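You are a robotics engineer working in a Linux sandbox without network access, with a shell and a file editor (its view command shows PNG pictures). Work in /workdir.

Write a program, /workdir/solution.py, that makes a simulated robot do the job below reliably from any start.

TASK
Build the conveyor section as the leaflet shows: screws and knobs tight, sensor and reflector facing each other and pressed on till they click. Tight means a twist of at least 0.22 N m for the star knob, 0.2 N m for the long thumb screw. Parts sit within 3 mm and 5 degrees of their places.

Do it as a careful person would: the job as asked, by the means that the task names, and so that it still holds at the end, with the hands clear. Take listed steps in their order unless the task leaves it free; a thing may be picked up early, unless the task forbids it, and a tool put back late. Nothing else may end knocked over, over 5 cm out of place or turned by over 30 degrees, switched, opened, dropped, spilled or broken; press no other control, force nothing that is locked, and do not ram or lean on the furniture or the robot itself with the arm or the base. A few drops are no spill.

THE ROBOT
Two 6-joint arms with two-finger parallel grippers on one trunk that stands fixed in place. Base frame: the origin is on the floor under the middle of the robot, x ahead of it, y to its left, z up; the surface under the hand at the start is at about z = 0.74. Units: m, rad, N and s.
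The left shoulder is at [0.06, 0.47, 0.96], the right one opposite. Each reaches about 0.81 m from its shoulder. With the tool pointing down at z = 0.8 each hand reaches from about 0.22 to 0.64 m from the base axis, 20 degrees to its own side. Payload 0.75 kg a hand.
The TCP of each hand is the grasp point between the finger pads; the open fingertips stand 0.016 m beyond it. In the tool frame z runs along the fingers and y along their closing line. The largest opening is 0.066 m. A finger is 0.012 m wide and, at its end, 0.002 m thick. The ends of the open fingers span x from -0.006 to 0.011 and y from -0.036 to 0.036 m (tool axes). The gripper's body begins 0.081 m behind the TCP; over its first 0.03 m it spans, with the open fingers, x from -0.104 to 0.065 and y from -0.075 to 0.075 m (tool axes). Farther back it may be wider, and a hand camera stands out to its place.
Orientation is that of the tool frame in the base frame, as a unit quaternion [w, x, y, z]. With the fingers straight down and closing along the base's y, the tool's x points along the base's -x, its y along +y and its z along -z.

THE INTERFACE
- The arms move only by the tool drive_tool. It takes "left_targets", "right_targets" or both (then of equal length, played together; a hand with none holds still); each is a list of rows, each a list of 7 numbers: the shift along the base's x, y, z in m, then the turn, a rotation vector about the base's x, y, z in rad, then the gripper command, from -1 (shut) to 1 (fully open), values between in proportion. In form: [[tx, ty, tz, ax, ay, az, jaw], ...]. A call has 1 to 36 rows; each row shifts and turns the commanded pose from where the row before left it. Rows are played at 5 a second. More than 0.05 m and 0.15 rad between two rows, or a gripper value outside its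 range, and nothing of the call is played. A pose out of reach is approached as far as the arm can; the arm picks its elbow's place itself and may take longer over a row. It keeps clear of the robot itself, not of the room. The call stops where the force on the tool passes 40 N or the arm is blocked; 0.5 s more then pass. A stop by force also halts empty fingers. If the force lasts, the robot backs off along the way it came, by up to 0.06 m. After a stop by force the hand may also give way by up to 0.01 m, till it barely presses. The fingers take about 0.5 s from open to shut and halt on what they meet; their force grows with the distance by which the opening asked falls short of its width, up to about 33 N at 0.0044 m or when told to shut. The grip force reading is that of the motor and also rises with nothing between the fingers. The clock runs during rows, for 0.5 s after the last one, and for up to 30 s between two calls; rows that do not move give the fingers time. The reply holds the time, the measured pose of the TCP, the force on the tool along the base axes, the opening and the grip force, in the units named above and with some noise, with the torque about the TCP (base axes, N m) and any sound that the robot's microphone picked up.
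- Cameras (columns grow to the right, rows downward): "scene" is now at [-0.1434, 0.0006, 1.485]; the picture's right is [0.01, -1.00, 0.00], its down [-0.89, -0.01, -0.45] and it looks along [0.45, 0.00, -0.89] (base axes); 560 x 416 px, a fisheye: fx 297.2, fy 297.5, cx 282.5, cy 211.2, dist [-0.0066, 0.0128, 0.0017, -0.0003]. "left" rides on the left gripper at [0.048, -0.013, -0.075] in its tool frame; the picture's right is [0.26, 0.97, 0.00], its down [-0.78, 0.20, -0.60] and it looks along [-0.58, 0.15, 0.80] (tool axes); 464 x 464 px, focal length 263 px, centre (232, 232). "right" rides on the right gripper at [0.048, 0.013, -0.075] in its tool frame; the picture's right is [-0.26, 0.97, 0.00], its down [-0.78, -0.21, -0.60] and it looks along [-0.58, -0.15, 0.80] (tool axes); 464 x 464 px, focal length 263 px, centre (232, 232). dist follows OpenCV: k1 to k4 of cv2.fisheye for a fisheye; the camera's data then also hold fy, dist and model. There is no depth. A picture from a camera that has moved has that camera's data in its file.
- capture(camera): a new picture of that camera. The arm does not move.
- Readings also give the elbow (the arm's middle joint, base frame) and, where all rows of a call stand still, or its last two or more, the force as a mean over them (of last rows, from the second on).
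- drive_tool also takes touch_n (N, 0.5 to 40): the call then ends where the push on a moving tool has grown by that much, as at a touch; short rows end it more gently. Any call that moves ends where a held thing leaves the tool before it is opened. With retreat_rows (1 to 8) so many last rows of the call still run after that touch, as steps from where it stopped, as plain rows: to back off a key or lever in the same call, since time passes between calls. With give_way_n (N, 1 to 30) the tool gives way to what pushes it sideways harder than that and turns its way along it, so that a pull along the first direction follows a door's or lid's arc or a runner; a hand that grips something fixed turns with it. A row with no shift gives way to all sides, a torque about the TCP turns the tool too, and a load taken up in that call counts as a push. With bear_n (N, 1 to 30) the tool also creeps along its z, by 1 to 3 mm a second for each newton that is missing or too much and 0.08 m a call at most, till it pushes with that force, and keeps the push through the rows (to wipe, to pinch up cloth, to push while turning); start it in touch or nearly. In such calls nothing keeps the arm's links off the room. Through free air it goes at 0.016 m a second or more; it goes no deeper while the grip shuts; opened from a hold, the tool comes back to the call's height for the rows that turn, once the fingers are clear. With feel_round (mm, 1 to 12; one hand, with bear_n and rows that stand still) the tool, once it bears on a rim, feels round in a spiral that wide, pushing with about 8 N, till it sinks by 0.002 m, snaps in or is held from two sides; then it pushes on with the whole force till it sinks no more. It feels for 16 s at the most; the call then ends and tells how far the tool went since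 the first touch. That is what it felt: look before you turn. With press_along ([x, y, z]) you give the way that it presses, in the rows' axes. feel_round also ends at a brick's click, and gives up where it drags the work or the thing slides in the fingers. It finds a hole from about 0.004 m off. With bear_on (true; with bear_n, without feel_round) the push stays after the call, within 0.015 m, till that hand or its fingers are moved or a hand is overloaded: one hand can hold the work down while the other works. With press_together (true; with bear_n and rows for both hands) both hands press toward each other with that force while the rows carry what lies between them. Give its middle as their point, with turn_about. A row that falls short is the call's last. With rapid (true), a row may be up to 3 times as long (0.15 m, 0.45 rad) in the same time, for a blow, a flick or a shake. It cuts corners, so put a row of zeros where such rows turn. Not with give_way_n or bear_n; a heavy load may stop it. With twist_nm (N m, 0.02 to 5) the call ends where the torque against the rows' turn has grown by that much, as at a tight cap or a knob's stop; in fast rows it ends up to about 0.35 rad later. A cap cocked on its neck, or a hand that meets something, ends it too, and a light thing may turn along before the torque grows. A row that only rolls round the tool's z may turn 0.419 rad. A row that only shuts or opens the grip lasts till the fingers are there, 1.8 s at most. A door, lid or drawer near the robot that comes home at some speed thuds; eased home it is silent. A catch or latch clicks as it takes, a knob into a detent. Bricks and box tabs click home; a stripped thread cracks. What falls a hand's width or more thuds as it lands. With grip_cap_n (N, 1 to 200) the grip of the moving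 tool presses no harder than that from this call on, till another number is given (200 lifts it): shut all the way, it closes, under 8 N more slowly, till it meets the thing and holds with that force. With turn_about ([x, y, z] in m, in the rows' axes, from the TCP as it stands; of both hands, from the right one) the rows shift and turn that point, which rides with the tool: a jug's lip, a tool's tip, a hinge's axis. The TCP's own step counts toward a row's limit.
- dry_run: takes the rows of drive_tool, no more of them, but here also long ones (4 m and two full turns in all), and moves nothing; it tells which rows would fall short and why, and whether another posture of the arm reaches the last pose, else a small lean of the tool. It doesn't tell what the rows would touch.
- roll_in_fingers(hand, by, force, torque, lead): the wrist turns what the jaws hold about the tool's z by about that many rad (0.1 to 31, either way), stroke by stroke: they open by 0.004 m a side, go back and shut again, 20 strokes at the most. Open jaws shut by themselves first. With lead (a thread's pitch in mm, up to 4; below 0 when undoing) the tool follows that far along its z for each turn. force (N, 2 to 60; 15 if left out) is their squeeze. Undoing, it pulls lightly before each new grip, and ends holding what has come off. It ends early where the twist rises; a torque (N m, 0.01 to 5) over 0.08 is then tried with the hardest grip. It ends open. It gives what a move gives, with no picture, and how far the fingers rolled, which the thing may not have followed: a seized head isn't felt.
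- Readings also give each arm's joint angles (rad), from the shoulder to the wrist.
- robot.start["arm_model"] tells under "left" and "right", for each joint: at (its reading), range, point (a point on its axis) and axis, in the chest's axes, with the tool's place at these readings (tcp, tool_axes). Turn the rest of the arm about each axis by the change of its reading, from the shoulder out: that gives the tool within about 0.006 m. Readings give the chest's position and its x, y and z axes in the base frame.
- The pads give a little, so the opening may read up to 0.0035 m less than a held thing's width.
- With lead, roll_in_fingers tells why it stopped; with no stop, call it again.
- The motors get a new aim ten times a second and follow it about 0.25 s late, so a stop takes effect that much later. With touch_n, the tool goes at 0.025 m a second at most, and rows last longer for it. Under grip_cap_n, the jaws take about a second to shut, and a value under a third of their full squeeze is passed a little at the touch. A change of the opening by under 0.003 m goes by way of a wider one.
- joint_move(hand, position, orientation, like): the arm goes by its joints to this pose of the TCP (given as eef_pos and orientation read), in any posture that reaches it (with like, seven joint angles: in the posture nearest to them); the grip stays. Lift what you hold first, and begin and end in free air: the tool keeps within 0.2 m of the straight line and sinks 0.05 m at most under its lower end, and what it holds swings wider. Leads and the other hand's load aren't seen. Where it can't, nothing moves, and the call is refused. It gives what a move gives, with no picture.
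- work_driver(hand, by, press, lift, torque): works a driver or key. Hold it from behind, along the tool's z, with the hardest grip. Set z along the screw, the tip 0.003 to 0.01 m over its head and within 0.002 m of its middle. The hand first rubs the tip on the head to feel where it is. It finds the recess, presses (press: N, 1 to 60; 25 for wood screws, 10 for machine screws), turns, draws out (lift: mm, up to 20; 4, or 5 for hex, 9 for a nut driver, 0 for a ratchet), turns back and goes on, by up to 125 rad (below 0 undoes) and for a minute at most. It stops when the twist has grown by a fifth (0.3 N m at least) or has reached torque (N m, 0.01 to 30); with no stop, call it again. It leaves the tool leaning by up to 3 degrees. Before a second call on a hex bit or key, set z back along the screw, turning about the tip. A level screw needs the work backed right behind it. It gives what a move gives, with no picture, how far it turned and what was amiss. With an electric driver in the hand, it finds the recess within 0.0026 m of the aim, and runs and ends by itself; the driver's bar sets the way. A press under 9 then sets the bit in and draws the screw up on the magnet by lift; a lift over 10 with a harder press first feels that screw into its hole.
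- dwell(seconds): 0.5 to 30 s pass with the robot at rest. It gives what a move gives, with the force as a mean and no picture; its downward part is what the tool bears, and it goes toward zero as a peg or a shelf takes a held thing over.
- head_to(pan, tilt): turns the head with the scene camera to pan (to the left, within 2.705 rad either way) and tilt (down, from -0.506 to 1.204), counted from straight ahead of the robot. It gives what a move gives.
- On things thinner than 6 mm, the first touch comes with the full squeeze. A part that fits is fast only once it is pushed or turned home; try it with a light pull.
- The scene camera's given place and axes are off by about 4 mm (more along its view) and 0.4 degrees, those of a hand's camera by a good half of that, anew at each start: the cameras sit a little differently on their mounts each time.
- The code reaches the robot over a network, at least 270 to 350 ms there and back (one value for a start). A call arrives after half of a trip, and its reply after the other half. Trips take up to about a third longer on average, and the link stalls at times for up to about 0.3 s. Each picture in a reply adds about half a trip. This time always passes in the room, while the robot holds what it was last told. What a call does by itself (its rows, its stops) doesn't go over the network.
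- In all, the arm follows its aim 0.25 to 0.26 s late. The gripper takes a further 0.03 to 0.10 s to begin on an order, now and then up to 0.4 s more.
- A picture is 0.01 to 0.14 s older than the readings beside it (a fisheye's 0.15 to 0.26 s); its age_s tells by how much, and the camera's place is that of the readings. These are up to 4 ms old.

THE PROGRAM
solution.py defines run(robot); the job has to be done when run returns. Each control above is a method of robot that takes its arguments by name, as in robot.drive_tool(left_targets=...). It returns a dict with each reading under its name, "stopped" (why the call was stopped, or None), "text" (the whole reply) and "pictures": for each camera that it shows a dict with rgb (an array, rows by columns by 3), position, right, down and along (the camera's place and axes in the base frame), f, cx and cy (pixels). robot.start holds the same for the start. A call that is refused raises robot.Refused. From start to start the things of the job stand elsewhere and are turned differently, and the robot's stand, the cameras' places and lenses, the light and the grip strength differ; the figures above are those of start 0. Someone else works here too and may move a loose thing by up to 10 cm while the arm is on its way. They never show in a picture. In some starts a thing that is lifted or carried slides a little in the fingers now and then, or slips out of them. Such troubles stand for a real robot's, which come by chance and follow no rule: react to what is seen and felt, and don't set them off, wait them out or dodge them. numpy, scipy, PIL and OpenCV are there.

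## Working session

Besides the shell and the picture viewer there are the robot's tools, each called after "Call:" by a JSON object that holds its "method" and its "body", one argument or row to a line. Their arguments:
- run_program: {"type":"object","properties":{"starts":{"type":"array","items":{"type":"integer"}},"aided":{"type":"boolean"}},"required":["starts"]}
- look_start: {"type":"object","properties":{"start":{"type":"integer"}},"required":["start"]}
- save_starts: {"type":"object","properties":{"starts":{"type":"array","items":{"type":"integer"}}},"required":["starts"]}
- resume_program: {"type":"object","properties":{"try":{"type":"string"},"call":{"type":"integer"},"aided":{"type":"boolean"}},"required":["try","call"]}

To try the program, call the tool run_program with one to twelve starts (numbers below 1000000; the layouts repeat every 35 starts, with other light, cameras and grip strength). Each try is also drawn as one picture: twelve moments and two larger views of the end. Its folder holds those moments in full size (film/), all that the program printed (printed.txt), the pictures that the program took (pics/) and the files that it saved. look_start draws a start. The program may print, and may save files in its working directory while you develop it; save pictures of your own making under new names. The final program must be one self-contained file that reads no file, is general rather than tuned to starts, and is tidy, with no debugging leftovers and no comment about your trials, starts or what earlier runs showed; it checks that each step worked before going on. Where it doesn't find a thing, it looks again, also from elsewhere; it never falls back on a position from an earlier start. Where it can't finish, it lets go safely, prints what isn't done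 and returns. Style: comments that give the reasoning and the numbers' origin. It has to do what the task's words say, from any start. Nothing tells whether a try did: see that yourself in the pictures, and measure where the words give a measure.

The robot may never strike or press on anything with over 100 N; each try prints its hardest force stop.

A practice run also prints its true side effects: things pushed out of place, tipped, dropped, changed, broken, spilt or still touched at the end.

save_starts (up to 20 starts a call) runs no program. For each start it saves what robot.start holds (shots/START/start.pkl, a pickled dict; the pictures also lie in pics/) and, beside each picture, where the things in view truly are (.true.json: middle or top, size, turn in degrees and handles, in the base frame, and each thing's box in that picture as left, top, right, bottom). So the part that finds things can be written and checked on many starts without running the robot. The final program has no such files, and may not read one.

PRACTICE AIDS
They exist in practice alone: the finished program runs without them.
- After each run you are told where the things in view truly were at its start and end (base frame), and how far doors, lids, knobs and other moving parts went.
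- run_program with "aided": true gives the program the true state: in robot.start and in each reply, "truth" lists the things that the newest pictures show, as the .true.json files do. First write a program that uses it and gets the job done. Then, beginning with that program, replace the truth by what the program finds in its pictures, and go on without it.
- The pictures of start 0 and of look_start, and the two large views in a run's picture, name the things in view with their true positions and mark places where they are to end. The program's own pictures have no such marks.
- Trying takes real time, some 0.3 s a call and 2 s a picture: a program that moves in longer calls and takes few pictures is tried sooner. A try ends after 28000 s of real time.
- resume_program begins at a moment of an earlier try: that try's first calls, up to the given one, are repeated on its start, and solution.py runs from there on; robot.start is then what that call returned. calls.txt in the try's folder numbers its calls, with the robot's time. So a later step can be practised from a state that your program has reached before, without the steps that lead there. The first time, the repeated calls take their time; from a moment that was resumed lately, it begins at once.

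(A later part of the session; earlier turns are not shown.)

Call:
{"method": "run_program", "body": {
  "starts": [1016,1017,1018,1020,1021,1022,1024,1026,1027,1028,1029,1030]
}}

```text
start 1016: the program ran to its end; ended at 1478 s after 742 calls; force stops 0; side effects: none; picture: runs/032_start1016/film.png
truly, at the start (base frame, m): conveyor frame middle [0.5, -0.008, 0.785], turned -90.0 degrees; short steel roller middle [0.417, 0.394, 0.762], turned -104.0 degrees; short steel roller middle [0.466, 0.382, 0.762], turned -104.0 degrees; short steel roller middle [0.514, 0.37, 0.762], turned -104.0 degrees; short steel roller middle [0.563, 0.358, 0.762], turned -104.0 degrees; short steel roller middle [0.441, 0.246, 0.754], turned 2.0 degrees; short steel roller middle [0.66, 0.334, 0.762], turned -104.0 degrees; guide rail middle [0.303, 0.044, 0.751], turned -87.0 degrees; guide rail middle [0.376, 0.047, 0.751], turned 91.0 degrees; end stop middle [0.336, -0.284, 0.762], turned 77.0 degrees; star knob middle [0.443, -0.241, 0.752], turned 115.0 degrees; star knob middle [0.499, -0.485, 0.752], turned -4.0 degrees; long thumb screw middle [0.597, -0.336, 0.75], turned 26.0 degrees; long thumb screw middle [0.51, -0.251, 0.749], turned 167.0 degrees; light sensor middle [0.595, -0.461, 0.76], turned 125.0 degrees; reflector middle [0.323, -0.41, 0.76], turned -9.0 degrees
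truly, at the end (base frame, m): conveyor frame middle [0.387, 0.04, 0.785], turned -86.0 degrees; short steel roller middle [0.379, 0.139, 0.786], turned -176.0 degrees; short steel roller middle [0.382, 0.089, 0.786], turned -176.0 degrees; short steel roller middle [0.386, 0.038, 0.786], turned -176.0 degrees; short steel roller middle [0.391, -0.012, 0.786], turned -176.0 degrees; short steel roller middle [0.376, 0.188, 0.786], turned 4.0 degrees; short steel roller middle [0.395, -0.061, 0.786], turned -176.0 degrees; guide rail middle [0.463, 0.068, 0.807], turned -86.0 degrees; guide rail middle [0.309, 0.057, 0.807], turned 94.0 degrees; end stop middle [0.397, -0.112, 0.804], turned -86.0 degrees; star knob middle [0.462, 0.068, 0.83], turned -73.0 degrees; star knob middle [0.361, 0.058, 0.801], turned 18.0 degrees; long thumb screw middle [0.362, -0.119, 0.809], turned 171.0 degrees; long thumb screw middle [0.433, -0.114, 0.809], turned -162.0 degrees; light sensor middle [0.595, -0.461, 0.76], turned 125.0 degrees; reflector middle [0.323, -0.41, 0.76], turned -9.0 degrees
While fitting the roller 1: the roller is no longer where it was.
While fitting the near star knob: the star knob has slid off the wrist's axis.
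While fitting the near star knob: the star knob could not be set down (out of reach).
Then: the right arm was stopped on its way (out of reach).
While looking for the star knob: the right arm was stopped on its way (out of reach).
While looking for the star knob: the right arm was stopped on its way (out of reach).
While looking for the star knob: the right arm was stopped on its way (out of reach).
While looking for the star knob: the right arm was stopped on its way (out of reach).
While drawing the arm back: the right arm was stopped on its way (out of reach).
Not done: near star knob, reflector, light sensor.

start 1017: the program ran to its end; ended at 1703 s after 874 calls; force stops 0; side effects: none; picture: runs/032_start1017/film.png
truly, at the start (base frame, m): conveyor frame middle [0.519, 0.178, 0.785], turned -91.0 degrees; short steel roller middle [0.318, 0.487, 0.762], turned -94.0 degrees; short steel roller middle [0.368, 0.483, 0.762], turned -94.0 degrees; short steel roller middle [0.418, 0.479, 0.762], turned -94.0 degrees; short steel roller middle [0.468, 0.476, 0.762], turned -94.0 degrees; short steel roller middle [0.518, 0.472, 0.762], turned -94.0 degrees; short steel roller middle [0.568, 0.468, 0.762], turned -94.0 degrees; guide rail middle [0.325, 0.172, 0.751], turned -93.0 degrees; guide rail middle [0.38, 0.198, 0.751], turned 93.0 degrees; end stop middle [0.412, -0.355, 0.762], turned 89.0 degrees; star knob middle [0.373, -0.068, 0.752], turned -172.0 degrees; star knob middle [0.523, -0.34, 0.752], turned -164.0 degrees; long thumb screw middle [0.637, -0.214, 0.749], turned 149.0 degrees; long thumb screw middle [0.567, -0.107, 0.749], turned 52.0 degrees; light sensor middle [0.313, -0.071, 0.76], turned 115.0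 degrees; reflector middle [0.287, -0.22, 0.76], turned 93.0 degrees
truly, at the end (base frame, m): conveyor frame middle [0.402, 0.204, 0.785], turned -97.0 degrees; short steel roller middle [0.394, 0.152, 0.786], turned 174.0 degrees; short steel roller middle [0.406, 0.252, 0.786], turned 173.0 degrees; short steel roller middle [0.417, 0.352, 0.786], turned 173.0 degrees; short steel roller middle [0.413, 0.302, 0.786], turned 173.0 degrees; short steel roller middle [0.402, 0.202, 0.786], turned 173.0 degrees; short steel roller middle [0.39, 0.103, 0.786], turned 173.0 degrees; guide rail middle [0.481, 0.218, 0.807], turned -97.0 degrees; guide rail middle [0.328, 0.235, 0.807], turned 84.0 degrees; end stop middle [0.386, 0.055, 0.804], turned -96.0 degrees; star knob middle [0.481, 0.218, 0.83], turned -44.0 degrees; star knob middle [0.328, 0.236, 0.83], turned 41.0 degrees; long thumb screw middle [0.348, 0.052, 0.809], turned -154.0 degrees; long thumb screw middle [0.42, 0.044, 0.809], turned 148.0 degrees; light sensor middle [0.317, 0.136, 0.838], turned -97.0 degrees; reflector middle [0.47, 0.119, 0.838], turned -97.0 degrees
While fitting the near rail: the guide rail is no longer where it was.
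The conveyor section is built.

start 1018: the program ran to its end; ended at 1773 s after 931 calls; force stops 0; side effects: none; picture: runs/032_start1018/film.png
truly, at the start (base frame, m): conveyor frame middle [0.504, 0.14, 0.785], turned -92.0 degrees; short steel roller middle [0.37, 0.48, 0.762], turned -104.0 degrees; short steel roller middle [0.418, 0.468, 0.762], turned -104.0 degrees; short steel roller middle [0.467, 0.455, 0.762], turned -104.0 degrees; short steel roller middle [0.515, 0.443, 0.762], turned -104.0 degrees; short steel roller middle [0.564, 0.431, 0.762], turned -104.0 degrees; short steel roller middle [0.612, 0.418, 0.762], turned -104.0 degrees; guide rail middle [0.291, 0.254, 0.751], turned -91.0 degrees; guide rail middle [0.341, 0.065, 0.751], turned -87.0 degrees; end stop middle [0.562, -0.238, 0.762], turned 6.0 degrees; star knob middle [0.372, -0.178, 0.752], turned -98.0 degrees; star knob middle [0.499, -0.336, 0.752], turned -4.0 degrees; long thumb screw middle [0.308, -0.246, 0.75], turned -104.0 degrees; long thumb screw middle [0.442, -0.156, 0.749], turned -142.0 degrees; light sensor middle [0.281, -0.028, 0.76], turned -180.0 degrees; reflector middle [0.322, -0.349, 0.76], turned -122.0 degrees
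truly, at the end (base frame, m): conveyor frame middle [0.375, 0.191, 0.785], turned -87.0 degrees; short steel roller middle [0.372, 0.239, 0.786], turned -177.0 degrees; short steel roller middle [0.369, 0.339, 0.786], turned -177.0 degrees; short steel roller middle [0.372, 0.289, 0.786], turned -177.0 degrees; short steel roller middle [0.376, 0.189, 0.786], turned -177.0 degrees; short steel roller middle [0.378, 0.139, 0.786], turned -177.0 degrees; short steel roller middle [0.382, 0.089, 0.786], turned -177.0 degrees; guide rail middle [0.296, 0.21, 0.807], turned -87.0 degrees; guide rail middle [0.451, 0.217, 0.807], turned -87.0 degrees; end stop middle [0.381, 0.039, 0.804], turned -87.0 degrees; star knob middle [0.451, 0.217, 0.83], turned 83.0 degrees; star knob middle [0.297, 0.21, 0.83], turned -179.0 degrees; long thumb screw middle [0.347, 0.032, 0.809], turned 111.0 degrees; long thumb screw middle [0.419, 0.036, 0.809], turned 178.0 degrees; light sensor middle [0.302, 0.11, 0.838], turned -87.0 degrees; reflector middle [0.456, 0.118, 0.838], turned -88.0 degrees
While bringing the frame near: the guide rail slipped out of the fingers.
While fitting the end stop: the end stop lies 5.3 mm off its holes.
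The conveyor section is built.

start 1020: the program ran to its end; ended at 1871 s after 965 calls; force stops 0; side effects: none; picture: runs/032_start1020/film.png
truly, at the start (base frame, m): conveyor frame middle [0.518, -0.087, 0.785], turned -98.0 degrees; short steel roller middle [0.43, 0.209, 0.762], turned -67.0 degrees; short steel roller middle [0.476, 0.229, 0.762], turned -67.0 degrees; short steel roller middle [0.522, 0.248, 0.762], turned -67.0 degrees; short steel roller middle [0.568, 0.268, 0.762], turned -67.0 degrees; short steel roller middle [0.614, 0.287, 0.762], turned -67.0 degrees; short steel roller middle [0.66, 0.307, 0.762], turned -67.0 degrees; guide rail middle [0.299, -0.095, 0.751], turned -86.0 degrees; guide rail middle [0.354, -0.016, 0.751], turned -88.0 degrees; end stop middle [0.595, -0.467, 0.762], turned 52.0 degrees; star knob middle [0.34, -0.521, 0.752], turned 130.0 degrees; star knob middle [0.462, -0.571, 0.752], turned -63.0 degrees; long thumb screw middle [0.343, -0.296, 0.749], turned 46.0 degrees; long thumb screw middle [0.557, -0.315, 0.75], turned 71.0 degrees; light sensor middle [0.304, -0.403, 0.76], turned 49.0 degrees; reflector middle [0.356, -0.193, 0.76], turned -69.0 degrees
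truly, at the end (base frame, m): conveyor frame middle [0.374, -0.136, 0.785], turned -90.0 degrees; short steel roller middle [0.375, -0.138, 0.786], turned 0.0 degrees; short steel roller middle [0.375, -0.037, 0.786], turned 0.0 degrees; short steel roller middle [0.373, -0.088, 0.786], turned 0.0 degrees; short steel roller middle [0.374, -0.188, 0.786], turned 0.0 degrees; short steel roller middle [0.375, -0.238, 0.786], turned 0.0 degrees; short steel roller middle [0.374, 0.012, 0.786], turned 0.0 degrees; guide rail middle [0.451, -0.114, 0.807], turned -90.0 degrees; guide rail middle [0.297, -0.112, 0.807], turned -90.0 degrees; end stop middle [0.375, -0.286, 0.804], turned -89.0 degrees; star knob middle [0.451, -0.113, 0.83], turned -39.0 degrees; star knob middle [0.297, -0.113, 0.83], turned 135.0 degrees; long thumb screw middle [0.41, -0.293, 0.809], turned -154.0 degrees; long thumb screw middle [0.338, -0.293, 0.809], turned -141.0 degrees; light sensor middle [0.297, -0.213, 0.838], turned -90.0 degrees; reflector middle [0.451, -0.213, 0.838], turned -90.0 degrees
While fitting the near thumb screw: the thumb screw would not go into its place.
The conveyor section is built.

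start 1021: the program ran to its end; ended at 1906 s after 962 calls; force stops 0; side effects: none; picture: runs/032_start1021/film.png
truly, at the start (base frame, m): conveyor frame middle [0.537, 0.129, 0.785], turned -85.0 degrees; short steel roller middle [0.303, 0.458, 0.762], turned -95.0 degrees; short steel roller middle [0.353, 0.454, 0.762], turned -95.0 degrees; short steel roller middle [0.403, 0.45, 0.762], turned -95.0 degrees; short steel roller middle [0.453, 0.446, 0.762], turned -95.0 degrees; short steel roller middle [0.503, 0.442, 0.762], turned -95.0 degrees; short steel roller middle [0.727, 0.402, 0.754], turned 48.0 degrees; guide rail middle [0.301, 0.165, 0.751], turned 84.0 degrees; guide rail middle [0.377, 0.163, 0.751], turned 88.0 degrees; end stop middle [0.459, -0.134, 0.762], turned -84.0 degrees; star knob middle [0.3, -0.099, 0.752], turned 92.0 degrees; star knob middle [0.597, -0.157, 0.752], turned 31.0 degrees; long thumb screw middle [0.317, -0.345, 0.749], turned -145.0 degrees; long thumb screw middle [0.324, -0.036, 0.75], turned -84.0 degrees; light sensor middle [0.488, -0.374, 0.76], turned 86.0 degrees; reflector middle [0.441, -0.198, 0.76], turned 92.0 degrees
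truly, at the end (base frame, m): conveyor frame middle [0.385, 0.178, 0.785], turned -98.0 degrees; short steel roller middle [0.376, 0.127, 0.786], turned 172.0 degrees; short steel roller middle [0.39, 0.225, 0.786], turned -8.0 degrees; short steel roller middle [0.402, 0.324, 0.786], turned -8.0 degrees; short steel roller middle [0.399, 0.274, 0.786], turned -8.0 degrees; short steel roller middle [0.384, 0.177, 0.786], turned 172.0 degrees; short steel roller middle [0.373, 0.077, 0.786], turned 172.0 degrees; guide rail middle [0.465, 0.191, 0.807], turned 82.0 degrees; guide rail middle [0.312, 0.21, 0.807], turned 82.0 degrees; end stop middle [0.363, 0.029, 0.804], turned -96.0 degrees; star knob middle [0.464, 0.191, 0.83], turned -114.0 degrees; star knob middle [0.311, 0.211, 0.83], turned -123.0 degrees; long thumb screw middle [0.328, 0.027, 0.809], turned 149.0 degrees; long thumb screw middle [0.399, 0.018, 0.809], turned 159.0 degrees; light sensor middle [0.298, 0.112, 0.838], turned -97.0 degrees; reflector middle [0.451, 0.092, 0.838], turned -98.0 degrees
While fitting the end stop: the end stop is no longer where it was.
While fitting the near rail: the guide rail would not go into its place.
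The conveyor section is built.

start 1022: the program ran to its end; ended at 1814 s after 915 calls; force stops 0; side effects: none; picture: runs/032_start1022/film.png
truly, at the start (base frame, m): conveyor frame middle [0.569, 0.083, 0.785], turned 89.0 degrees; short steel roller middle [0.44, 0.404, 0.762], turned -101.0 degrees; short steel roller middle [0.489, 0.394, 0.762], turned -101.0 degrees; short steel roller middle [0.538, 0.385, 0.762], turned -101.0 degrees; short steel roller middle [0.587, 0.375, 0.762], turned -101.0 degrees; short steel roller middle [0.636, 0.366, 0.762], turned -101.0 degrees; short steel roller middle [0.685, 0.357, 0.762], turned -101.0 degrees; guide rail middle [0.338, 0.05, 0.751], turned -93.0 degrees; guide rail middle [0.423, 0.071, 0.751], turned -88.0 degrees; end stop middle [0.378, -0.387, 0.762], turned 175.0 degrees; star knob middle [0.574, -0.212, 0.752], turned 160.0 degrees; star knob middle [0.388, -0.142, 0.752], turned -31.0 degrees; long thumb screw middle [0.372, -0.276, 0.749], turned -175.0 degrees; long thumb screw middle [0.474, -0.202, 0.749], turned -176.0 degrees; light sensor middle [0.555, -0.391, 0.76], turned 10.0 degrees; reflector middle [0.626, -0.321, 0.76], turned 3.0 degrees
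truly, at the end (base frame, m): conveyor frame middle [0.423, 0.135, 0.785], turned 84.0 degrees; short steel roller middle [0.426, 0.187, 0.786], turned -6.0 degrees; short steel roller middle [0.433, 0.237, 0.786], turned 174.0 degrees; short steel roller middle [0.423, 0.138, 0.786], turned 174.0 degrees; short steel roller middle [0.417, 0.089, 0.786], turned 174.0 degrees; short steel roller middle [0.413, 0.037, 0.786], turned 174.0 degrees; short steel roller middle [0.408, -0.012, 0.786], turned 174.0 degrees; guide rail middle [0.497, 0.105, 0.807], turned -96.0 degrees; guide rail middle [0.343, 0.12, 0.807], turned -96.0 degrees; end stop middle [0.437, 0.286, 0.804], turned 84.0 degrees; star knob middle [0.344, 0.12, 0.83], turned -37.0 degrees; star knob middle [0.497, 0.105, 0.83], turned 117.0 degrees; long thumb screw middle [0.403, 0.295, 0.809], turned -54.0 degrees; long thumb screw middle [0.475, 0.288, 0.809], turned -59.0 degrees; light sensor middle [0.507, 0.204, 0.838], turned 85.0 degrees; reflector middle [0.354, 0.22, 0.838], turned 84.0 degrees
The conveyor section is built.

start 1024: the program ran to its end; ended at 1865 s after 835 calls; force stops 0; side effects: none; picture: runs/032_start1024/film.png
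truly, at the start (base frame, m): conveyor frame middle [0.524, 0.087, 0.785], turned -87.0 degrees; short steel roller middle [0.295, 0.381, 0.762], turned -87.0 degrees; short steel roller middle [0.345, 0.383, 0.762], turned -87.0 degrees; short steel roller middle [0.395, 0.386, 0.762], turned -87.0 degrees; short steel roller middle [0.445, 0.388, 0.762], turned -87.0 degrees; short steel roller middle [0.495, 0.391, 0.762], turned -87.0 degrees; short steel roller middle [0.544, 0.394, 0.762], turned -87.0 degrees; guide rail middle [0.291, 0.103, 0.751], turned -92.0 degrees; guide rail middle [0.382, 0.132, 0.751], turned -84.0 degrees; end stop middle [0.474, -0.173, 0.762], turned 154.0 degrees; star knob middle [0.37, -0.115, 0.752], turned -139.0 degrees; star knob middle [0.587, -0.145, 0.752], turned 62.0 degrees; long thumb screw middle [0.688, -0.26, 0.749], turned 171.0 degrees; long thumb screw middle [0.338, -0.249, 0.749], turned 25.0 degrees; light sensor middle [0.449, -0.387, 0.76], turned 127.0 degrees; reflector middle [0.613, -0.379, 0.76], turned -16.0 degrees
truly, at the end (base frame, m): conveyor frame middle [0.393, 0.082, 0.785], turned -86.0 degrees; short steel roller middle [0.395, 0.029, 0.786], turned 4.0 degrees; short steel roller middle [0.392, 0.08, 0.786], turned 4.0 degrees; short steel roller middle [0.389, 0.13, 0.786], turned 4.0 degrees; short steel roller middle [0.384, 0.229, 0.786], turned 4.0 degrees; short steel roller middle [0.388, 0.18, 0.786], turned 4.0 degrees; short steel roller middle [0.4, -0.02, 0.786], turned 4.0 degrees; guide rail middle [0.279, 0.097, 0.751], turned -90.0 degrees; guide rail middle [0.415, 0.513, 0.751], turned 0.0 degrees; end stop middle [0.404, -0.069, 0.804], turned -83.0 degrees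; star knob middle [0.37, -0.115, 0.752], turned -139.0 degrees; star knob middle [0.587, -0.145, 0.752], turned 62.0 degrees; long thumb screw middle [0.368, -0.074, 0.817], turned -130.0 degrees; long thumb screw middle [0.44, -0.072, 0.809], turned -145.0 degrees; light sensor middle [0.449, -0.387, 0.76], turned 127.0 degrees; reflector middle [0.613, -0.379, 0.76], turned -16.0 degrees
While tightening the near thumb screw: the thumb screw is no longer where it was.
While looking for the thumb screw: it was not found.
While fitting the near thumb screw: the thumb screw is no longer where it was.
While fitting the near thumb screw: neither hand can bring the thumb screw to its place.
While fitting the near thumb screw: neither hand can bring the thumb screw to its place.
While fitting the near thumb screw: neither hand can bring the thumb screw to its place.
Not done: near thumb screw, far rail, near rail, far star knob, near star knob, reflector, light sensor.

start 1026: the program ran to its end; ended at 3253 s after 1342 calls; force stops 0; side effects: stop screw1 on the floor; picture: runs/032_start1026/film.png
truly, at the start (base frame, m): conveyor frame middle [0.499, 0.145, 0.785], turned -94.0 degrees; short steel roller middle [0.323, 0.435, 0.762], turned -91.0 degrees; short steel roller middle [0.373, 0.435, 0.762], turned -91.0 degrees; short steel roller middle [0.423, 0.434, 0.762], turned -91.0 degrees; short steel roller middle [0.697, 0.482, 0.754], turned -72.0 degrees; short steel roller middle [0.523, 0.433, 0.762], turned -91.0 degrees; short steel roller middle [0.573, 0.432, 0.762], turned -91.0 degrees; guide rail middle [0.281, 0.176, 0.751], turned -89.0 degrees; guide rail middle [0.34, 0.107, 0.751], turned -90.0 degrees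; end stop middle [0.384, -0.085, 0.762], turned 93.0 degrees; star knob middle [0.37, -0.362, 0.752], turned 85.0 degrees; star knob middle [0.28, -0.19, 0.752], turned 24.0 degrees; long thumb screw middle [0.658, -0.268, 0.75], turned -101.0 degrees; long thumb screw middle [0.539, -0.157, 0.75], turned 9.0 degrees; light sensor middle [0.351, -0.168, 0.76], turned -29.0 degrees; reflector middle [0.482, -0.353, 0.76], turned 166.0 degrees
truly, at the end (base frame, m): conveyor frame middle [0.38, 0.148, 0.785], turned -94.0 degrees; short steel roller middle [0.383, 0.195, 0.786], turned -4.0 degrees; short steel roller middle [0.39, 0.296, 0.786], turned -4.0 degrees; short steel roller middle [0.387, 0.245, 0.786], turned -4.0 degrees; short steel roller middle [0.372, 0.046, 0.786], turned 176.0 degrees; short steel roller middle [0.379, 0.145, 0.786], turned -4.0 degrees; short steel roller middle [0.375, 0.097, 0.786], turned -4.0 degrees; guide rail middle [0.424, 0.548, 0.751], turned 0.0 degrees; guide rail middle [0.423, 0.593, 0.751], turned 0.0 degrees; end stop middle [0.369, -0.002, 0.804], turned -94.0 degrees; star knob middle [0.37, -0.362, 0.752], turned 85.0 degrees; star knob middle [0.28, -0.19, 0.752], turned 24.0 degrees; long thumb screw middle [0.405, -0.011, 0.817], turned -155.0 degrees; light sensor middle [0.351, -0.168, 0.76], turned -29.0 degrees; reflector middle [0.482, -0.353, 0.76], turned 166.0 degrees; roller cradle middle [0.446, 0.434, 0.746], turned -91.0 degrees
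While bringing the frame near: the frame is no longer where it was.
While fitting the end stop: the end stop lies 6.9 mm off its holes.
While fitting the far thumb screw: the thumb screw is no longer where it was.
While bringing the frame near: there is no room to bring the frame within reach.
While fitting the near thumb screw: the thumb screw is no longer where it was.
While looking for the thumb screw: it was not found.
While fitting the near thumb screw: the thumb screw is no longer where it was.
While fitting the near thumb screw: the thumb screw is no longer where it was.
While looking for the thumb screw: it was not found.
While looking for the thumb screw: it was not found.
While looking for the thumb screw: it was not found.
Not done: far thumb screw, near thumb screw, far rail, near rail, far star knob, near star knob, reflector, light sensor.

start 1027: the program ran to its end; ended at 610 s after 284 calls; force stops 3, the hardest at 45 N; side effects: none; picture: runs/032_start1027/film.png
truly, at the start (base frame, m): conveyor frame middle [0.586, 0.138, 0.785], turned -86.0 degrees; short steel roller middle [0.359, 0.526, 0.762], turned -99.0 degrees; short steel roller middle [0.409, 0.518, 0.762], turned -99.0 degrees; short steel roller middle [0.458, 0.51, 0.762], turned -99.0 degrees; short steel roller middle [0.507, 0.502, 0.762], turned -99.0 degrees; short steel roller middle [0.722, 0.455, 0.754], turned 136.0 degrees; short steel roller middle [0.606, 0.486, 0.762], turned -99.0 degrees; guide rail middle [0.351, 0.114, 0.751], turned -96.0 degrees; guide rail middle [0.432, 0.167, 0.751], turned -93.0 degrees; end stop middle [0.606, -0.103, 0.762], turned -89.0 degrees; star knob middle [0.717, -0.158, 0.752], turned -81.0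 degrees; star knob middle [0.491, -0.121, 0.752], turned -72.0 degrees; long thumb screw middle [0.321, -0.098, 0.749], turned -37.0 degrees; long thumb screw middle [0.431, -0.299, 0.749], turned 119.0 degrees; light sensor middle [0.365, -0.187, 0.76], turned 62.0 degrees; reflector middle [0.552, -0.302, 0.76], turned 176.0 degrees
truly, at the end (base frame, m): conveyor frame middle [0.411, 0.236, 0.785], turned -88.0 degrees; short steel roller middle [0.425, 0.283, 0.813], turned -177.0 degrees; short steel roller middle [0.406, 0.384, 0.786], turned -178.0 degrees; short steel roller middle [0.406, 0.334, 0.786], turned -179.0 degrees; short steel roller middle [0.41, 0.283, 0.786], turned -178.0 degrees; short steel roller middle [0.722, 0.455, 0.754], turned 136.0 degrees; short steel roller middle [0.597, 0.488, 0.762], turned -99.0 degrees; guide rail middle [0.476, 0.665, 0.751], turned 10.0 degrees; guide rail middle [0.475, 0.735, 0.751], turned 0.0 degrees; end stop middle [0.606, -0.103, 0.762], turned -89.0 degrees; star knob middle [0.717, -0.158, 0.752], turned -81.0 degrees; star knob middle [0.491, -0.121, 0.752], turned -72.0 degrees; long thumb screw middle [0.321, -0.098, 0.749], turned -37.0 degrees; long thumb screw middle [0.431, -0.299, 0.749], turned 119.0 degrees; light sensor middle [0.365, -0.187, 0.76], turned 62.0 degrees; reflector middle [0.552, -0.302, 0.76], turned 176.0 degrees
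While fitting the roller 3: the roller could not be set down (stopped in row 7 (left hand): the force on the tool passed its limit at 40 N (the readings are from after the stop); the commanded pose is now the measured one).
While fitting the roller 3: the roller could not be set down (stopped in row 5 (left hand): the force on the tool passed its limit at 45 N (the readings are from after the stop); the commanded pose is now the measured one).
While fitting the roller 3: neither hand can bring the roller to its place.
While fitting the roller 3: neither hand can bring the roller to its place.
Not done: roller 3, roller 4, roller 5, roller 6, end stop, far thumb screw, near thumb screw, far rail, near rail, far star knob, near star knob, reflector, light sensor.

start 1028: the program ran to its end; ended at 1850 s after 967 calls; force stops 0; side effects: none; picture: runs/032_start1028/film.png
truly, at the start (base frame, m): conveyor frame middle [0.518, 0.086, 0.785], turned -84.0 degrees; short steel roller middle [0.312, 0.417, 0.762], turned -106.0 degrees; short steel roller middle [0.361, 0.404, 0.762], turned -106.0 degrees; short steel roller middle [0.409, 0.39, 0.762], turned -106.0 degrees; short steel roller middle [0.457, 0.377, 0.762], turned -106.0 degrees; short steel roller middle [0.505, 0.363, 0.762], turned -106.0 degrees; short steel roller middle [0.656, 0.45, 0.754], turned 99.0 degrees; guide rail middle [0.302, 0.006, 0.751], turned -97.0 degrees; guide rail middle [0.371, 0.057, 0.751], turned -95.0 degrees; end stop middle [0.624, -0.229, 0.762], turned -92.0 degrees; star knob middle [0.425, -0.176, 0.752], turned -51.0 degrees; star knob middle [0.332, -0.179, 0.752], turned -106.0 degrees; long thumb screw middle [0.336, -0.305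, 0.75], turned 39.0 degrees; long thumb screw middle [0.384, -0.399, 0.75], turned 33.0 degrees; light sensor middle [0.477, -0.451, 0.76], turned -63.0 degrees; reflector middle [0.58, -0.124, 0.76], turned -27.0 degrees
truly, at the end (base frame, m): conveyor frame middle [0.421, 0.112, 0.785], turned -91.0 degrees; short steel roller middle [0.418, 0.06, 0.786], turned 179.0 degrees; short steel roller middle [0.42, 0.11, 0.786], turned 179.0 degrees; short steel roller middle [0.42, 0.16, 0.786], turned 179.0 degrees; short steel roller middle [0.425, 0.26, 0.786], turned 179.0 degrees; short steel roller middle [0.422, 0.21, 0.786], turned 179.0 degrees; short steel roller middle [0.421, 0.01, 0.786], turned 179.0 degrees; guide rail middle [0.499, 0.133, 0.807], turned -91.0 degrees; guide rail middle [0.344, 0.135, 0.807], turned -91.0 degrees; end stop middle [0.417, -0.039, 0.804], turned -89.0 degrees; star knob middle [0.498, 0.134, 0.83], turned 169.0 degrees; star knob middle [0.344, 0.136, 0.83], turned 99.0 degrees; long thumb screw middle [0.455, -0.046, 0.809], turned 83.0 degrees; long thumb screw middle [0.383, -0.045, 0.809], turned -161.0 degrees; light sensor middle [0.343, 0.036, 0.838], turned -90.0 degrees; reflector middle [0.497, 0.034, 0.838], turned -91.0 degrees
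While fitting the roller 2: the roller slipped out of the fingers.
While fitting the near star knob: the star knob slipped out of the fingers.
While fitting the reflector: the reflector is not fast and square on its pin.
While fitting the light sensor: the light sensor is not fast and square on its pin.
The conveyor section is built.

start 1029: the program ran to its end; ended at 1732 s after 850 calls; force stops 1, the hardest at 47 N; side effects: none; picture: runs/032_start1029/film.png
truly, at the start (base frame, m): conveyor frame middle [0.512, 0.197, 0.785], turned -90.0 degrees; short steel roller middle [0.329, 0.52, 0.762], turned -90.0 degrees; short steel roller middle [0.379, 0.52, 0.762], turned -90.0 degrees; short steel roller middle [0.429, 0.52, 0.762], turned -90.0 degrees; short steel roller middle [0.702, 0.462, 0.754], turned -40.0 degrees; short steel roller middle [0.529, 0.52, 0.762], turned -90.0 degrees; short steel roller middle [0.528, 0.404, 0.754], turned 2.0 degrees; guide rail middle [0.304, 0.276, 0.751], turned -91.0 degrees; guide rail middle [0.344, 0.193, 0.751], turned -90.0 degrees; end stop middle [0.495, -0.038, 0.762], turned -104.0 degrees; star knob middle [0.396, -0.06, 0.752], turned -14.0 degrees; star knob middle [0.335, -0.03, 0.752], turned 6.0 degrees; long thumb screw middle [0.339, -0.342, 0.75], turned -85.0 degrees; long thumb screw middle [0.59, -0.171, 0.75], turned -47.0 degrees; light sensor middle [0.388, -0.245, 0.76], turned -32.0 degrees; reflector middle [0.335, -0.169, 0.76], turned -30.0 degrees
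truly, at the end (base frame, m): conveyor frame middle [0.389, 0.205, 0.785], turned -92.0 degrees; short steel roller middle [0.39, 0.204, 0.786], turned 178.0 degrees; short steel roller middle [0.392, 0.304, 0.786], turned 178.0 degrees; short steel roller middle [0.392, 0.254, 0.786], turned 178.0 degrees; short steel roller middle [0.384, 0.104, 0.786], turned -2.0 degrees; short steel roller middle [0.387, 0.154, 0.786], turned 178.0 degrees; short steel roller middle [0.393, 0.354, 0.786], turned -2.0 degrees; guide rail middle [0.313, 0.23, 0.807], turned -92.0 degrees; guide rail middle [0.467, 0.226, 0.807], turned -92.0 degrees; end stop middle [0.384, 0.054, 0.804], turned -92.0 degrees; star knob middle [0.313, 0.231, 0.83], turned 163.0 degrees; star knob middle [0.466, 0.226, 0.83], turned 80.0 degrees; long thumb screw middle [0.348, 0.05, 0.809], turned 159.0 degrees; long thumb screw middle [0.42, 0.047, 0.809], turned 71.0 degrees; light sensor middle [0.309, 0.131, 0.838], turned -92.0 degrees; reflector middle [0.463, 0.126, 0.838], turned -92.0 degrees
The conveyor section is built.

start 1030: the program ran to its end; ended at 1101 s after 585 calls; force stops 0; side effects: none; picture: runs/032_start1030/film.png
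truly, at the start (base frame, m): conveyor frame middle [0.518, 0.104, 0.785], turned -91.0 degrees; short steel roller middle [0.314, 0.454, 0.762], turned -98.0 degrees; short steel roller middle [0.364, 0.447, 0.762], turned -98.0 degrees; short steel roller middle [0.413, 0.44, 0.762], turned -98.0 degrees; short steel roller middle [0.463, 0.433, 0.762], turned -98.0 degrees; short steel roller middle [0.512, 0.426, 0.762], turned -98.0 degrees; short steel roller middle [0.562, 0.419, 0.762], turned -98.0 degrees; guide rail middle [0.325, 0.069, 0.751], turned 88.0 degrees; guide rail middle [0.388, 0.125, 0.751], turned -95.0 degrees; end stop middle [0.458, -0.126, 0.762], turned -71.0 degrees; star knob middle [0.274, 0.076, 0.752], turned -90.0 degrees; star knob middle [0.63, -0.144, 0.752], turned 33.0 degrees; long thumb screw middle [0.349, -0.165, 0.75], turned -116.0 degrees; long thumb screw middle [0.623, -0.237, 0.749], turned 112.0 degrees; light sensor middle [0.316, -0.365, 0.76], turned 123.0 degrees; reflector middle [0.485, -0.207, 0.76], turned 89.0 degrees
truly, at the end (base frame, m): conveyor frame middle [0.4, 0.138, 0.785], turned -97.0 degrees; short steel roller middle [0.387, 0.037, 0.786], turned 173.0 degrees; short steel roller middle [0.398, 0.137, 0.786], turned 173.0 degrees; short steel roller middle [0.413, 0.236, 0.786], turned 173.0 degrees; short steel roller middle [0.418, 0.285, 0.786], turned 173.0 degrees; short steel roller middle [0.405, 0.186, 0.786], turned 173.0 degrees; short steel roller middle [0.394, 0.087, 0.786], turned 173.0 degrees; guide rail middle [0.479, 0.152, 0.807], turned 83.0 degrees; guide rail middle [0.327, 0.17, 0.807], turned 83.0 degrees; end stop middle [0.382, -0.011, 0.804], turned -96.0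 degrees; star knob middle [0.274, 0.076, 0.752], turned -90.0 degrees; star knob middle [0.63, -0.144, 0.752], turned 33.0 degrees; long thumb screw middle [0.418, -0.022, 0.809], turned 51.0 degrees; long thumb screw middle [0.346, -0.014, 0.809], turned 170.0 degrees; light sensor middle [0.316, -0.365, 0.76], turned 123.0 degrees; reflector middle [0.485, -0.207, 0.76], turned 89.0 degrees
While fitting the far star knob: neither hand can bring the star knob to its place.
While fitting the far star knob: neither hand can bring the star knob to its place.
While fitting the far star knob: neither hand can bring the star knob to its place.
While fitting the far star knob: neither hand can bring the star knob to its place.
Not done: far star knob, near star knob, reflector, light sensor.
```

```bash
cd /workdir && sed -n '/fitting the near star knob/,$p' runs/032_start1016/log.txt | cut -c1-170 | head -90; grep -n "out of reach" runs/032_start1016/replies.txt | cut -c1-400 | head -5
```

```text
== checkpoint 629 fitting the near star knob t=1301
1309.4 p160 star knob right score 0.53 n 152 [ 1.5 -0.9  0.1  0.   0.  -1.6]
plan star knob right 0.80 0 47
1311.5 p161 star knob right score 0.57 n 151 [-0.2  0.2 -0.4  0.  -0.   0. ]
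  grip 33.1 of 35.0 [-0.7  0.2 -1.5 -0.   0.3  0.1]
   slid? 0.64 0.68 126 [-2.6  0.7  0.4 -0.   0.1 -0.6]
1321.0 p162 held star knob right score 0.64 n 126 [  2.3   0.7  -0.   -0.1   0.1 -30.8]
   slid? 0.60 0.61 127 [-2.8  0.4  0.4  0.1 -0.2 -0.2]
1334.3 p163 held star knob right score 0.60 n 126 [-1.5 -1.9  0.1  0.1  0.   0.3]
1334.3 p164 frame right score 0.53 n 46 [-0.5  0.1 -0.  -0.   0.   0. ]
  align [ 1.5  0.8 -8.9  0.5 -0.2 -0.2] lean 0
   slid? 0.59 0.61 127 [-2.7  0.4  0.4  0.1  0.   0. ]
1337.7 p165 held star knob right score 0.59 n 126 [-1.5 -1.8  0.   0.1 -0.1  0.1]
1337.7 p166 frame right score 0.62 n 44 [-0.3  0.2 -0.  -0.  -0.   0. ]
  align [-0.1  0.9 -7.9 -0.1 -0.  -0.1] lean 0
TROUBLE fitting the near star knob the star knob has slid off the wrist's axis
   tug 6.5 [ 1.   1.4 -2.8]
   slid? 0.34 0.65 127 [-1.4  0.6  0.8 -0.1  4.1  0.8]
1359.9 p167 held star knob right score 0.65 n 127 [ 1.4  0.7 -0.8  0.   4.1 -0.7]
  set down [ -0.1   2.   -0.7  -2.5   3.1 -79.1]
== checkpoint 665 fitting the near star knob t=1370
1371.7 p168 star knob right score 0.53 n 152 [-1.1 -0.1  0.2  0.   0.  -7.7]
plan star knob right 0.78 0 47
1374.1 p169 star knob right score 0.59 n 152 [-0.2  0.5 -0.4  0.   0.   0.2]
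  grip 34.6 of 35.0 [ 0.7  0.9 -0.8  0.2 -0.2 -0. ]
   slid? 0.67 0.68 130 [-1.   0.2  0.2 -0.   0.1  0.1]
1381.9 p170 held star knob right score 0.67 n 130 [  0.9   0.2  -0.   -0.    0.1 -24.4]
   slid? 0.34 0.63 118 [-1.7  0.2  0.6  0.   4.4  0.4]
1395.4 p171 held star knob right score 0.63 n 118 [ -1.1  -1.3  -0.5   3.4  -2.9 -15.8]
1395.4 p172 frame right score 0.59 n 42 [-0.1 -0.  -0.  -0.  -0.   0. ]
  align [ 1.7  1.1 -9.2 -2.9  2.8 15.9] lean 5
   slid? 0.62 0.62 118 [-0.2  0.   0.4  0.  -0.3 -0.1]
1399.7 p173 held star knob right score 0.62 n 118 [ 0.1  0.  -0.1  0.   0.   0.1]
1399.7 p174 frame right score 0.10 n 53 [-0.1 -0.1  0.1 -0.  -0.   0. ]
   slid? 0.54 0.56 120 [-1.1 -0.   1.   0.  -1.5  0.1]
1407.4 p175 held star knob right score 0.54 n 118 [-0.1  0.1 -0.1  0.1 -0.1  0.1]
1407.4 p176 frame right score 0.54 n 117 [-0.2  0.  -0.1 -0.  -0.1  0.2]
   slid? 0.61 0.61 118 [-0.1  0.   0.1  0.   0.   0. ]
1415.7 p177 held star knob right score 0.61 n 118 [ 0.  -0.  -0.   0.  -0.  -0.1]
1415.7 p178 frame right score 0.33 n 42 [ 0. -0. -0. -0.  0.  0.]
  align [ -0.1  -4.6 -27.3  -1.7   0.9   0.4] lean 5
   slid? 0.62 0.62 118 [-0.2  0.   0.3  0.  -0.  -0. ]
1419.2 p179 held star knob right score 0.62 n 118 [-0.  -0.1 -0.1  0.  -0.   0. ]
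1419.2 p180 frame right score 0.10 n 47 [-0.1 -0.1  0.1 -0.  -0.   0. ]
  align [ -0.3  -4.9 -27.5  -1.9   0.9   0.2] lean 5
TROUBLE fitting the near star knob the star knob could not be set down (out of reach)
   tug 0.3 [-0.6 -1.6 -2.6]
TROUBLE then the right arm was stopped on its way (out of reach)
== checkpoint 707 looking for the star knob t=1444
TROUBLE looking for the star knob the right arm was stopped on its way (out of reach)
== checkpoint 715 looking for the star knob t=1452
TROUBLE looking for the star knob the right arm was stopped on its way (out of reach)
== checkpoint 724 looking for the star knob t=1460
TROUBLE looking for the star knob the right arm was stopped on its way (out of reach)
== checkpoint 733 looking for the star knob t=1468
TROUBLE looking for the star knob the right arm was stopped on its way (out of reach)
12302:right hand out of reach, approached as far as the arm can: row 1 (row 1: joint 2, 6 at its end (1 is at the shoulder); short by 0.004 m and 0.017 rad)
12325:right hand out of reach, approached as far as the arm can: row 1 (row 1: joint 2, 6 at its end (1 is at the shoulder); short by 0.013 m and 0.035 rad)
12523:right hand out of reach, approached as far as the arm can: row 1 (row 1: joint 2, 3, 6 at its end (1 is at the shoulder); short by 0.014 m and 0.07 rad)
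12655:right hand out of reach, approached as far as the arm can: row 1 (row 1: joint 2, 3, 6 at its end (1 is at the shoulder); short by 0.02 m and 0.105 rad)
12699:right hand out of reach, approached as far as the arm can: row 1 (row 1: joint 2, 3, 6 at its end (1 is at the shoulder); short by 0.012 m and 0.017 rad)
```

```bash
cd /workdir && sed -n '/fitting the roller 1/,$p' runs/032_start1027/log.txt | cut -c1-170 | head -170
```

```text
== checkpoint 115 fitting the roller 1 t=278
 282.4 p29 roller left score 0.73 n 144 [-0.   1.2  0.2  0.  -0.   0.7]
plan roller left 0.11 0 40
 287.4 p30 roller left score 0.69 n 107 [-5.6  1.9 -0.5 -0.1  0.  -0.2]
  grip 26.5 of 28.0 [ 0.  -0.2  0.2 -0.  -0.2  0.1]
   slid? 0.27 0.59 74 [ 5.9  0.3 -6.2 -0.   1.5 -0.6]
 297.5 p31 held roller left score 0.59 n 74 [-1.2 -5.8  6.2 -1.5  0.2  0.6]
   slid? 0.31 0.72 75 [-6.4  0.7 -0.2  0.  -0.1 -1.2]
 303.1 p32 held roller left score 0.72 n 75 [ 6.4  0.8  0.4 -0.1 -0.1  1.2]
 303.1 p33 frame left score 0.13 n 23 [ 0.1 -0.   0.  -0.  -0.  -0. ]
  align [ -6.5  -0.5 -22.6  -0.    0.2  -1.6] lean 1
   slid? 0.67 0.69 77 [-0.6 -0.1 -0.3 -0.  -0.6 -0.1]
 306.1 p34 held roller left score 0.67 n 77 [ 0.6 -0.1  0.3  0.  -0.4  0.2]
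 306.1 p35 frame left score 0.28 n 26 [-0.1  0.1 -0.1 -0.1  0.   0. ]
  align [ -0.4   0.8 -19.6  -0.1   0.3  -0.1] lean 1
   peck 0 [0. 0.] [-0.2 -0.  10.6 -0.1 -0.1  0. ]
  down [ 1.6  2.3  2.  -0.2 -0.3  0.7] [-3.3  1.5 13.5]
 319.1 p36 frame left score 0.70 n 124 [-0.3  3.6  0.5 -0.1  0.   0.1]
 319.1 p37 seated roller left score 0.85 n 100 [ 0.2 -0.3  0.6 -0.   0.  -0.3]
== checkpoint 141 fitting the roller 2 t=319
 322.0 p38 roller left score 0.72 n 144 [-0.4  1.5  0.1  0.  -0.   0.3]
plan roller left 0.12 0 40
 326.9 p39 roller left score 0.68 n 104 [-5.5  0.7 -0.1 -0.1  0.  -0.2]
  grip 26.7 of 28.0 [-0.4  0.1 -0.5 -0.   0.1 -0. ]
   slid? 0.21 0.48 76 [ 6.3  0.6 -4.2  0.   0.4 -0.1]
 336.9 p40 held roller left score 0.48 n 76 [-1.6 -6.2  4.2 -0.4  0.1  0.1]
   slid? 0.31 0.62 79 [-6.5  0.2 -0.2  0.  -0.2 -1.9]
 342.2 p41 held roller left score 0.62 n 79 [ 6.5  0.3  0.2 -0.  -0.2  1.9]
 342.2 p42 frame left score 0.83 n 89 [ 0.1  0.4 -0.3 -0.2  0.   0.1]
  align [ -7.3   1.8 -22.3  -0.3  -0.1  -1.7] lean 0
   slid? 0.55 0.63 81 [-0.4 -0.1 -0.5 -0.  -1.1 -0.8]
 345.2 p43 held roller left score 0.55 n 81 [ 0.8 -0.   0.3  0.  -0.6  0.9]
 345.2 p44 frame left score 0.80 n 93 [ 0.2 -0.2 -0.3 -0.2 -0.   0.1]
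  align [ -1.7   3.3 -20.5   0.4   0.7  -1. ] lean 0
   peck 0 [0. 0.] [-1.2 -1.8  6.7 -0.2  0.1  0.3]
  down [ 1.   0.1  5.1 -0.1 -0.3  0.2] [-4.5 -0.5 21.1]
   slid? 0.26 0.68 80 [ 0.1  0.7  1.2  0.   2.  -0.5]
 355.1 p45 held roller left score 0.68 n 80 [-0.1  0.8 -1.2  0.   2.   0.5]
 355.1 p46 frame left score 0.80 n 102 [ 0.1  0.1 -0.3 -0.2  0.   0.1]
  align [  1.9  -2.3 -20.1  -0.6  -2.8   1. ] lean 2
   slid? 0.69 0.83 87 [-0.4  0.9  2.2  0.  -1.1  1.2]
 358.0 p47 held roller left score 0.83 n 87 [ 0.5  0.9 -2.2  0.  -1.1 -1.2]
 358.0 p48 frame left score 0.80 n 96 [ 0.2  0.2 -0.1 -0.1  0.   0. ]
  align [ -0.5  -3.7 -16.3  -0.2   1.1   1. ] lean 1
   slid? 0.84 0.84 87 [ 0.   0.   0.1  0.  -0.1  0. ]
 361.1 p49 held roller left score 0.84 n 87 [-0.  0. -0. -0. -0. -0.]
 361.1 p50 frame left score 0.80 n 98 [ 0.1 -0.1 -0.2 -0.1  0.   0. ]
  align [  0.3  -2.3 -17.2  -0.3  -0.3   0.1] lean 1
   peck 0 [0. 0.] [-1.6 -0.1  6.4  0.3  0.   0.1]
  down [ 0.4  0.1  1.3 -0.2 -0.4 -0.4] [-0.6 -1.3 14.3]
 373.4 p51 frame left score 0.78 n 166 [ 0.3  0.2 -0.1 -0.   0.  -0. ]
 373.4 p52 seated roller left score 0.83 n 101 [-1.4 -0.   1.  -0.   0.6 -0.4]
== checkpoint 181 fitting the roller 3 t=373
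 376.6 p53 roller left score 0.69 n 144 [-3.7  1.6  0.2  0.  -0.   0.3]
plan roller left 0.13 0 40
 381.6 p54 roller left score 0.70 n 103 [-5.2  1.3 -0.5 -0.1  0.  -0.2]
  grip 26.9 of 28.0 [-0.2 -0.4  0.9  0.  -0.5 -0.1]
   slid? 0.26 0.47 76 [ 9.7  1.  -2.7 -0.1 -4.1  1.7]
 392.6 p55 held roller left score 0.47 n 76 [-2.5 -9.4  2.7  4.1 -0.6 -1.6]
   slid? 0.14 0.47 83 [  0.2  -0.1   1.2   0.  -10.7  -0.2]
 397.8 p56 held roller left score 0.47 n 83 [ -0.3  -0.1  -1.2   0.6 -10.7   0.3]
 397.8 p57 frame left score 0.75 n 41 [-0.9  0.4  0.   0.1  0.1  0. ]
  align [  0.2   0.1 -21.   -0.4  11.1  -0.4] lean 15
   slid? 0.18 0.54 91 [-3.3  0.   0.7  0.  -9.8 -0.3]
 401.0 p58 held roller left score 0.54 n 91 [ 3.   0.2 -1.6  0.5 -9.8  0.4]
 401.0 p59 frame left score 0.37 n 49 [ 0.  -0.1 -0.3 -0.3 -0.   0. ]
   slid? 0.42 0.46 92 [ 0.5  0.3  1.3 -0.  -2.3  0.9]
 405.1 p60 held roller left score 0.42 n 90 [-0.5  0.2 -0.1  0.   0.  -0. ]
 405.1 p61 frame left score 0.66 n 394 [-0.  -3.2 -0.3 -0.   0.1 -0.1]
   slid? 0.20 0.46 91 [ 1.7 -0.8 -0.5  0.  -9.4  0.1]
 409.5 p62 held roller left score 0.46 n 91 [-1.3 -0.8  1.2  0.5 -9.4 -0. ]
 409.5 p63 frame left score 0.36 n 112 [-0.3  0.7 -0.1 -0.3  0.  -0. ]
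  align [ -0.4  -2.8 -22.7  -0.4   9.5  -0.4] lean 34
   slid? 0.16 0.44 111 [ -0.9   0.2   1.1  -0.1 -16.9   1.2]
 412.9 p64 held roller left score 0.44 n 111 [  0.2   0.2  -1.4   0.3 -16.9  -1. ]
 412.9 p65 frame left score 0.40 n 126 [ 0.1  1.   0.5  0.3  0.1 -0. ]
  align [ -1.6  -2.3 -18.1  -0.3  17.1   0.9] lean 51
TROUBLE fitting the roller 3 the roller could not be set down (stopped in row 7 (left hand): the force on the tool passed its limit at 40 N (the readings are from after t
   tug 2.9 [ 0.9 -0.9 -4.5]
 432.2 p66 stock left score 0.00 n 0 None
   merit 1.72 roller [0.4  0.31] score 0.69
   merit 0.00 roller [0.42 0.54] score 0.22
== checkpoint 219 fitting the roller 3 t=432
 439.7 p67 roller left score 0.54 n 144 [-7.5  2.6  0.2  0.  -0.   0.4]
plan roller left 0.11 0 40
 444.6 p68 roller left score 0.73 n 107 [-5.5  2.1 -0.2 -0.1  0.  -0.3]
  grip 25.4 of 28.0 [-0.8  0.3 -1.2  0.1 -0.2  0.5]
   slid? 0.10 0.42 69 [ 5.7  0.2 -6.4 -0.  -2.9  0.8]
 454.6 p69 held roller left score 0.42 n 69 [-1.  -5.6  6.4  2.9 -0.4 -0.8]
   slid? 0.17 0.45 64 [ 6.   0.4 -4.7  0.  -1.9 -0.5]
 459.0 p70 held roller left score 0.45 n 64 [-5.7  0.1  5.   0.1 -1.9  0.5]
 459.0 p71 frame left score 0.29 n 40 [-0.4 -0.  -0.1 -0.   0.  -0. ]
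   slid? 0.25 0.56 67 [-4.7  1.3  0.2  0.1 -1.1  0.7]
 462.7 p72 held roller left score 0.56 n 67 [ 4.6 -1.4 -0.2 -0.7 -0.9 -0.7]
 462.7 p73 frame left score 0.68 n 387 [-0.1  0.1 -0.1 -0.1  0.2 -0.1]
   slid? 0.48 0.58 74 [-1.9 -0.1 -0.2  0.   0.3 -1. ]
 467.1 p74 held roller left score 0.48 n 73 [ 0.4  0.1 -0.1  0.1 -0.4  0.6]
 467.1 p75 frame left score 0.28 n 45 [-0.3  0.1 -0.2 -0.1  0.   0. ]
  align [ -2.9  -1.2 -30.4  -0.2   0.8  -0.6] lean 6
   slid? 0.41 0.52 71 [-0.5  0.1  0.2  0.  -1.6 -0.3]
 470.0 p76 held roller left score 0.41 n 71 [ 0.3 -0.  -0.2  0.  -0.4  0.3]
 470.0 p77 frame left score 0.37 n 59 [-0.2 -0.1 -0.1 -0.1  0.   0. ]
  align [ -3.1  -1.6 -30.2   0.1   0.9   0.2] lean 6
   peck 0 [0. 0.] [ 3.   0.9 30.1 -0.4 -1.1 -0.3]
   peck 1 [0. 0.] [ 2.9  0.9 30.1 -0.4 -1.2 -0.4]
   peck 2 [0. 0.] [ 3.1  0.8 30.3 -0.4 -1.2 -0.5]
   peck 3 [0. 0.] [ 3.   1.  30.2 -0.4 -1.3 -0.5]
   peck 4 [0. 0.] [ 3.   1.  30.2 -0.3 -1.5 -0.1]
   peck 5 [0. 0.] [ 2.9  1.  30.3 -0.5 -1.7 -0.5]
   peck 6 [0. 0.] [ 2.7  1.1 30.4 -0.5 -1.7 -0.2]
   peck 7 [0. 0.] [ 2.7  1.2 30.2 -0.6 -1.9 -0.4]
   peck 8 [0. 0.] [ 1.7  1.1 30.5 -0.5 -1.8 -0.3]
   peck 9 [0. 0.] [ 0.5  1.  30.6 -0.3 -1.7 -0.2]
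   slid? 0.45 0.56 75 [-3.6  0.2  0.3  0.  -0.1 -1. ]
 499.7 p78 held roller left score 0.45 n 72 [ 0.6  0.  -0.   0.1 -0.5  0.7]
 499.7 p79 frame left score 0.54 n 56 [-0.1  3.6 -0.  -0.1  0.   0. ]
  align [-10.2   1.5 -30.6   0.5   1.9  -0.8] lean 6
   slid? 0.47 0.59 75 [-3.1 -0.  -0.2  0.   0.3 -1.1]
 502.9 p80 held roller left score 0.47 n 71 [ 0.7 -0.1  0.2  0.1 -0.4  0.9]
 502.9 p81 frame left score 0.78 n 38 [-0.5  0.  -0.2 -0.1  0.   0. ]
  align [-10.2   2.  -29.6   1.    1.6  -0.3] lean 6
TROUBLE fitting the roller 3 the roller could not be set down (stopped in row 5 (left hand): the force on the tool passed its limit at 45 N (the readings are from after t
   tug 0.8 [-0.5  1.3 -0.6]
 520.3 p82 stock left score 0.00 n 0 None
   merit 1.42 roller [0.41 0.29] score 0.59
   merit 0.00 roller [0.58 0.51] score 0.37
== checkpoint 272 fitting the roller 3 t=520
 532.0 p83 roller left score 0.56 n 46 [-12.7 -11.8  -0.    0.   -0.    0.4]
TROUBLE fitting the roller 3 neither hand can bring the roller to its place
== checkpoint 278 fitting the roller 3 t=553
 588.5 p84 roller left score 0.50 n 54 [ 3.7  2.6 -8.   0.  -0.  -0.6]
TROUBLE fitting the roller 3 neither hand can bring the roller to its place
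```

```bash
cd /workdir && cat dev/mont.py; R=runs/032_start1027/v; python3 dev/mont.py 4 0.5 0 $R/029.jpg $R/030.jpg $R/031.jpg $R/032.jpg $R/054.jpg $R/055.jpg $R/056.jpg $R/058.jpg $R/062.jpg $R/064.jpg $R/069.jpg $R/076.jpg
```

```text
import sys,cv2,numpy as np,os
# usage: mont.py cols scale rot files...
cols=int(sys.argv[1]); sc=float(sys.argv[2]); rot=int(sys.argv[3]); fs=sys.argv[4:]
ims=[]
for f in fs:
    im=cv2.imread(f)
    if rot: im=im[::-1,::-1].copy()
    im=cv2.resize(im,None,fx=sc,fy=sc,interpolation=cv2.INTER_CUBIC if sc>1 else cv2.INTER_AREA)
    cv2.putText(im,os.path.basename(f)[:-4],(3,14),0,0.5,(0,255,255),1)
    ims.append(im)
H=max(i.shape[0] for i in ims); W=max(i.shape[1] for i in ims)
ims=[cv2.copyMakeBorder(i,0,H-i.shape[0],0,W-i.shape[1],0) for i in ims]
while len(ims)%cols: ims.append(np.zeros_like(ims[0]))
cv2.imwrite('/workdir/dev/m.png',np.vstack([np.hstack(ims[i:i+cols]) for i in range(0,len(ims),cols)]))
```

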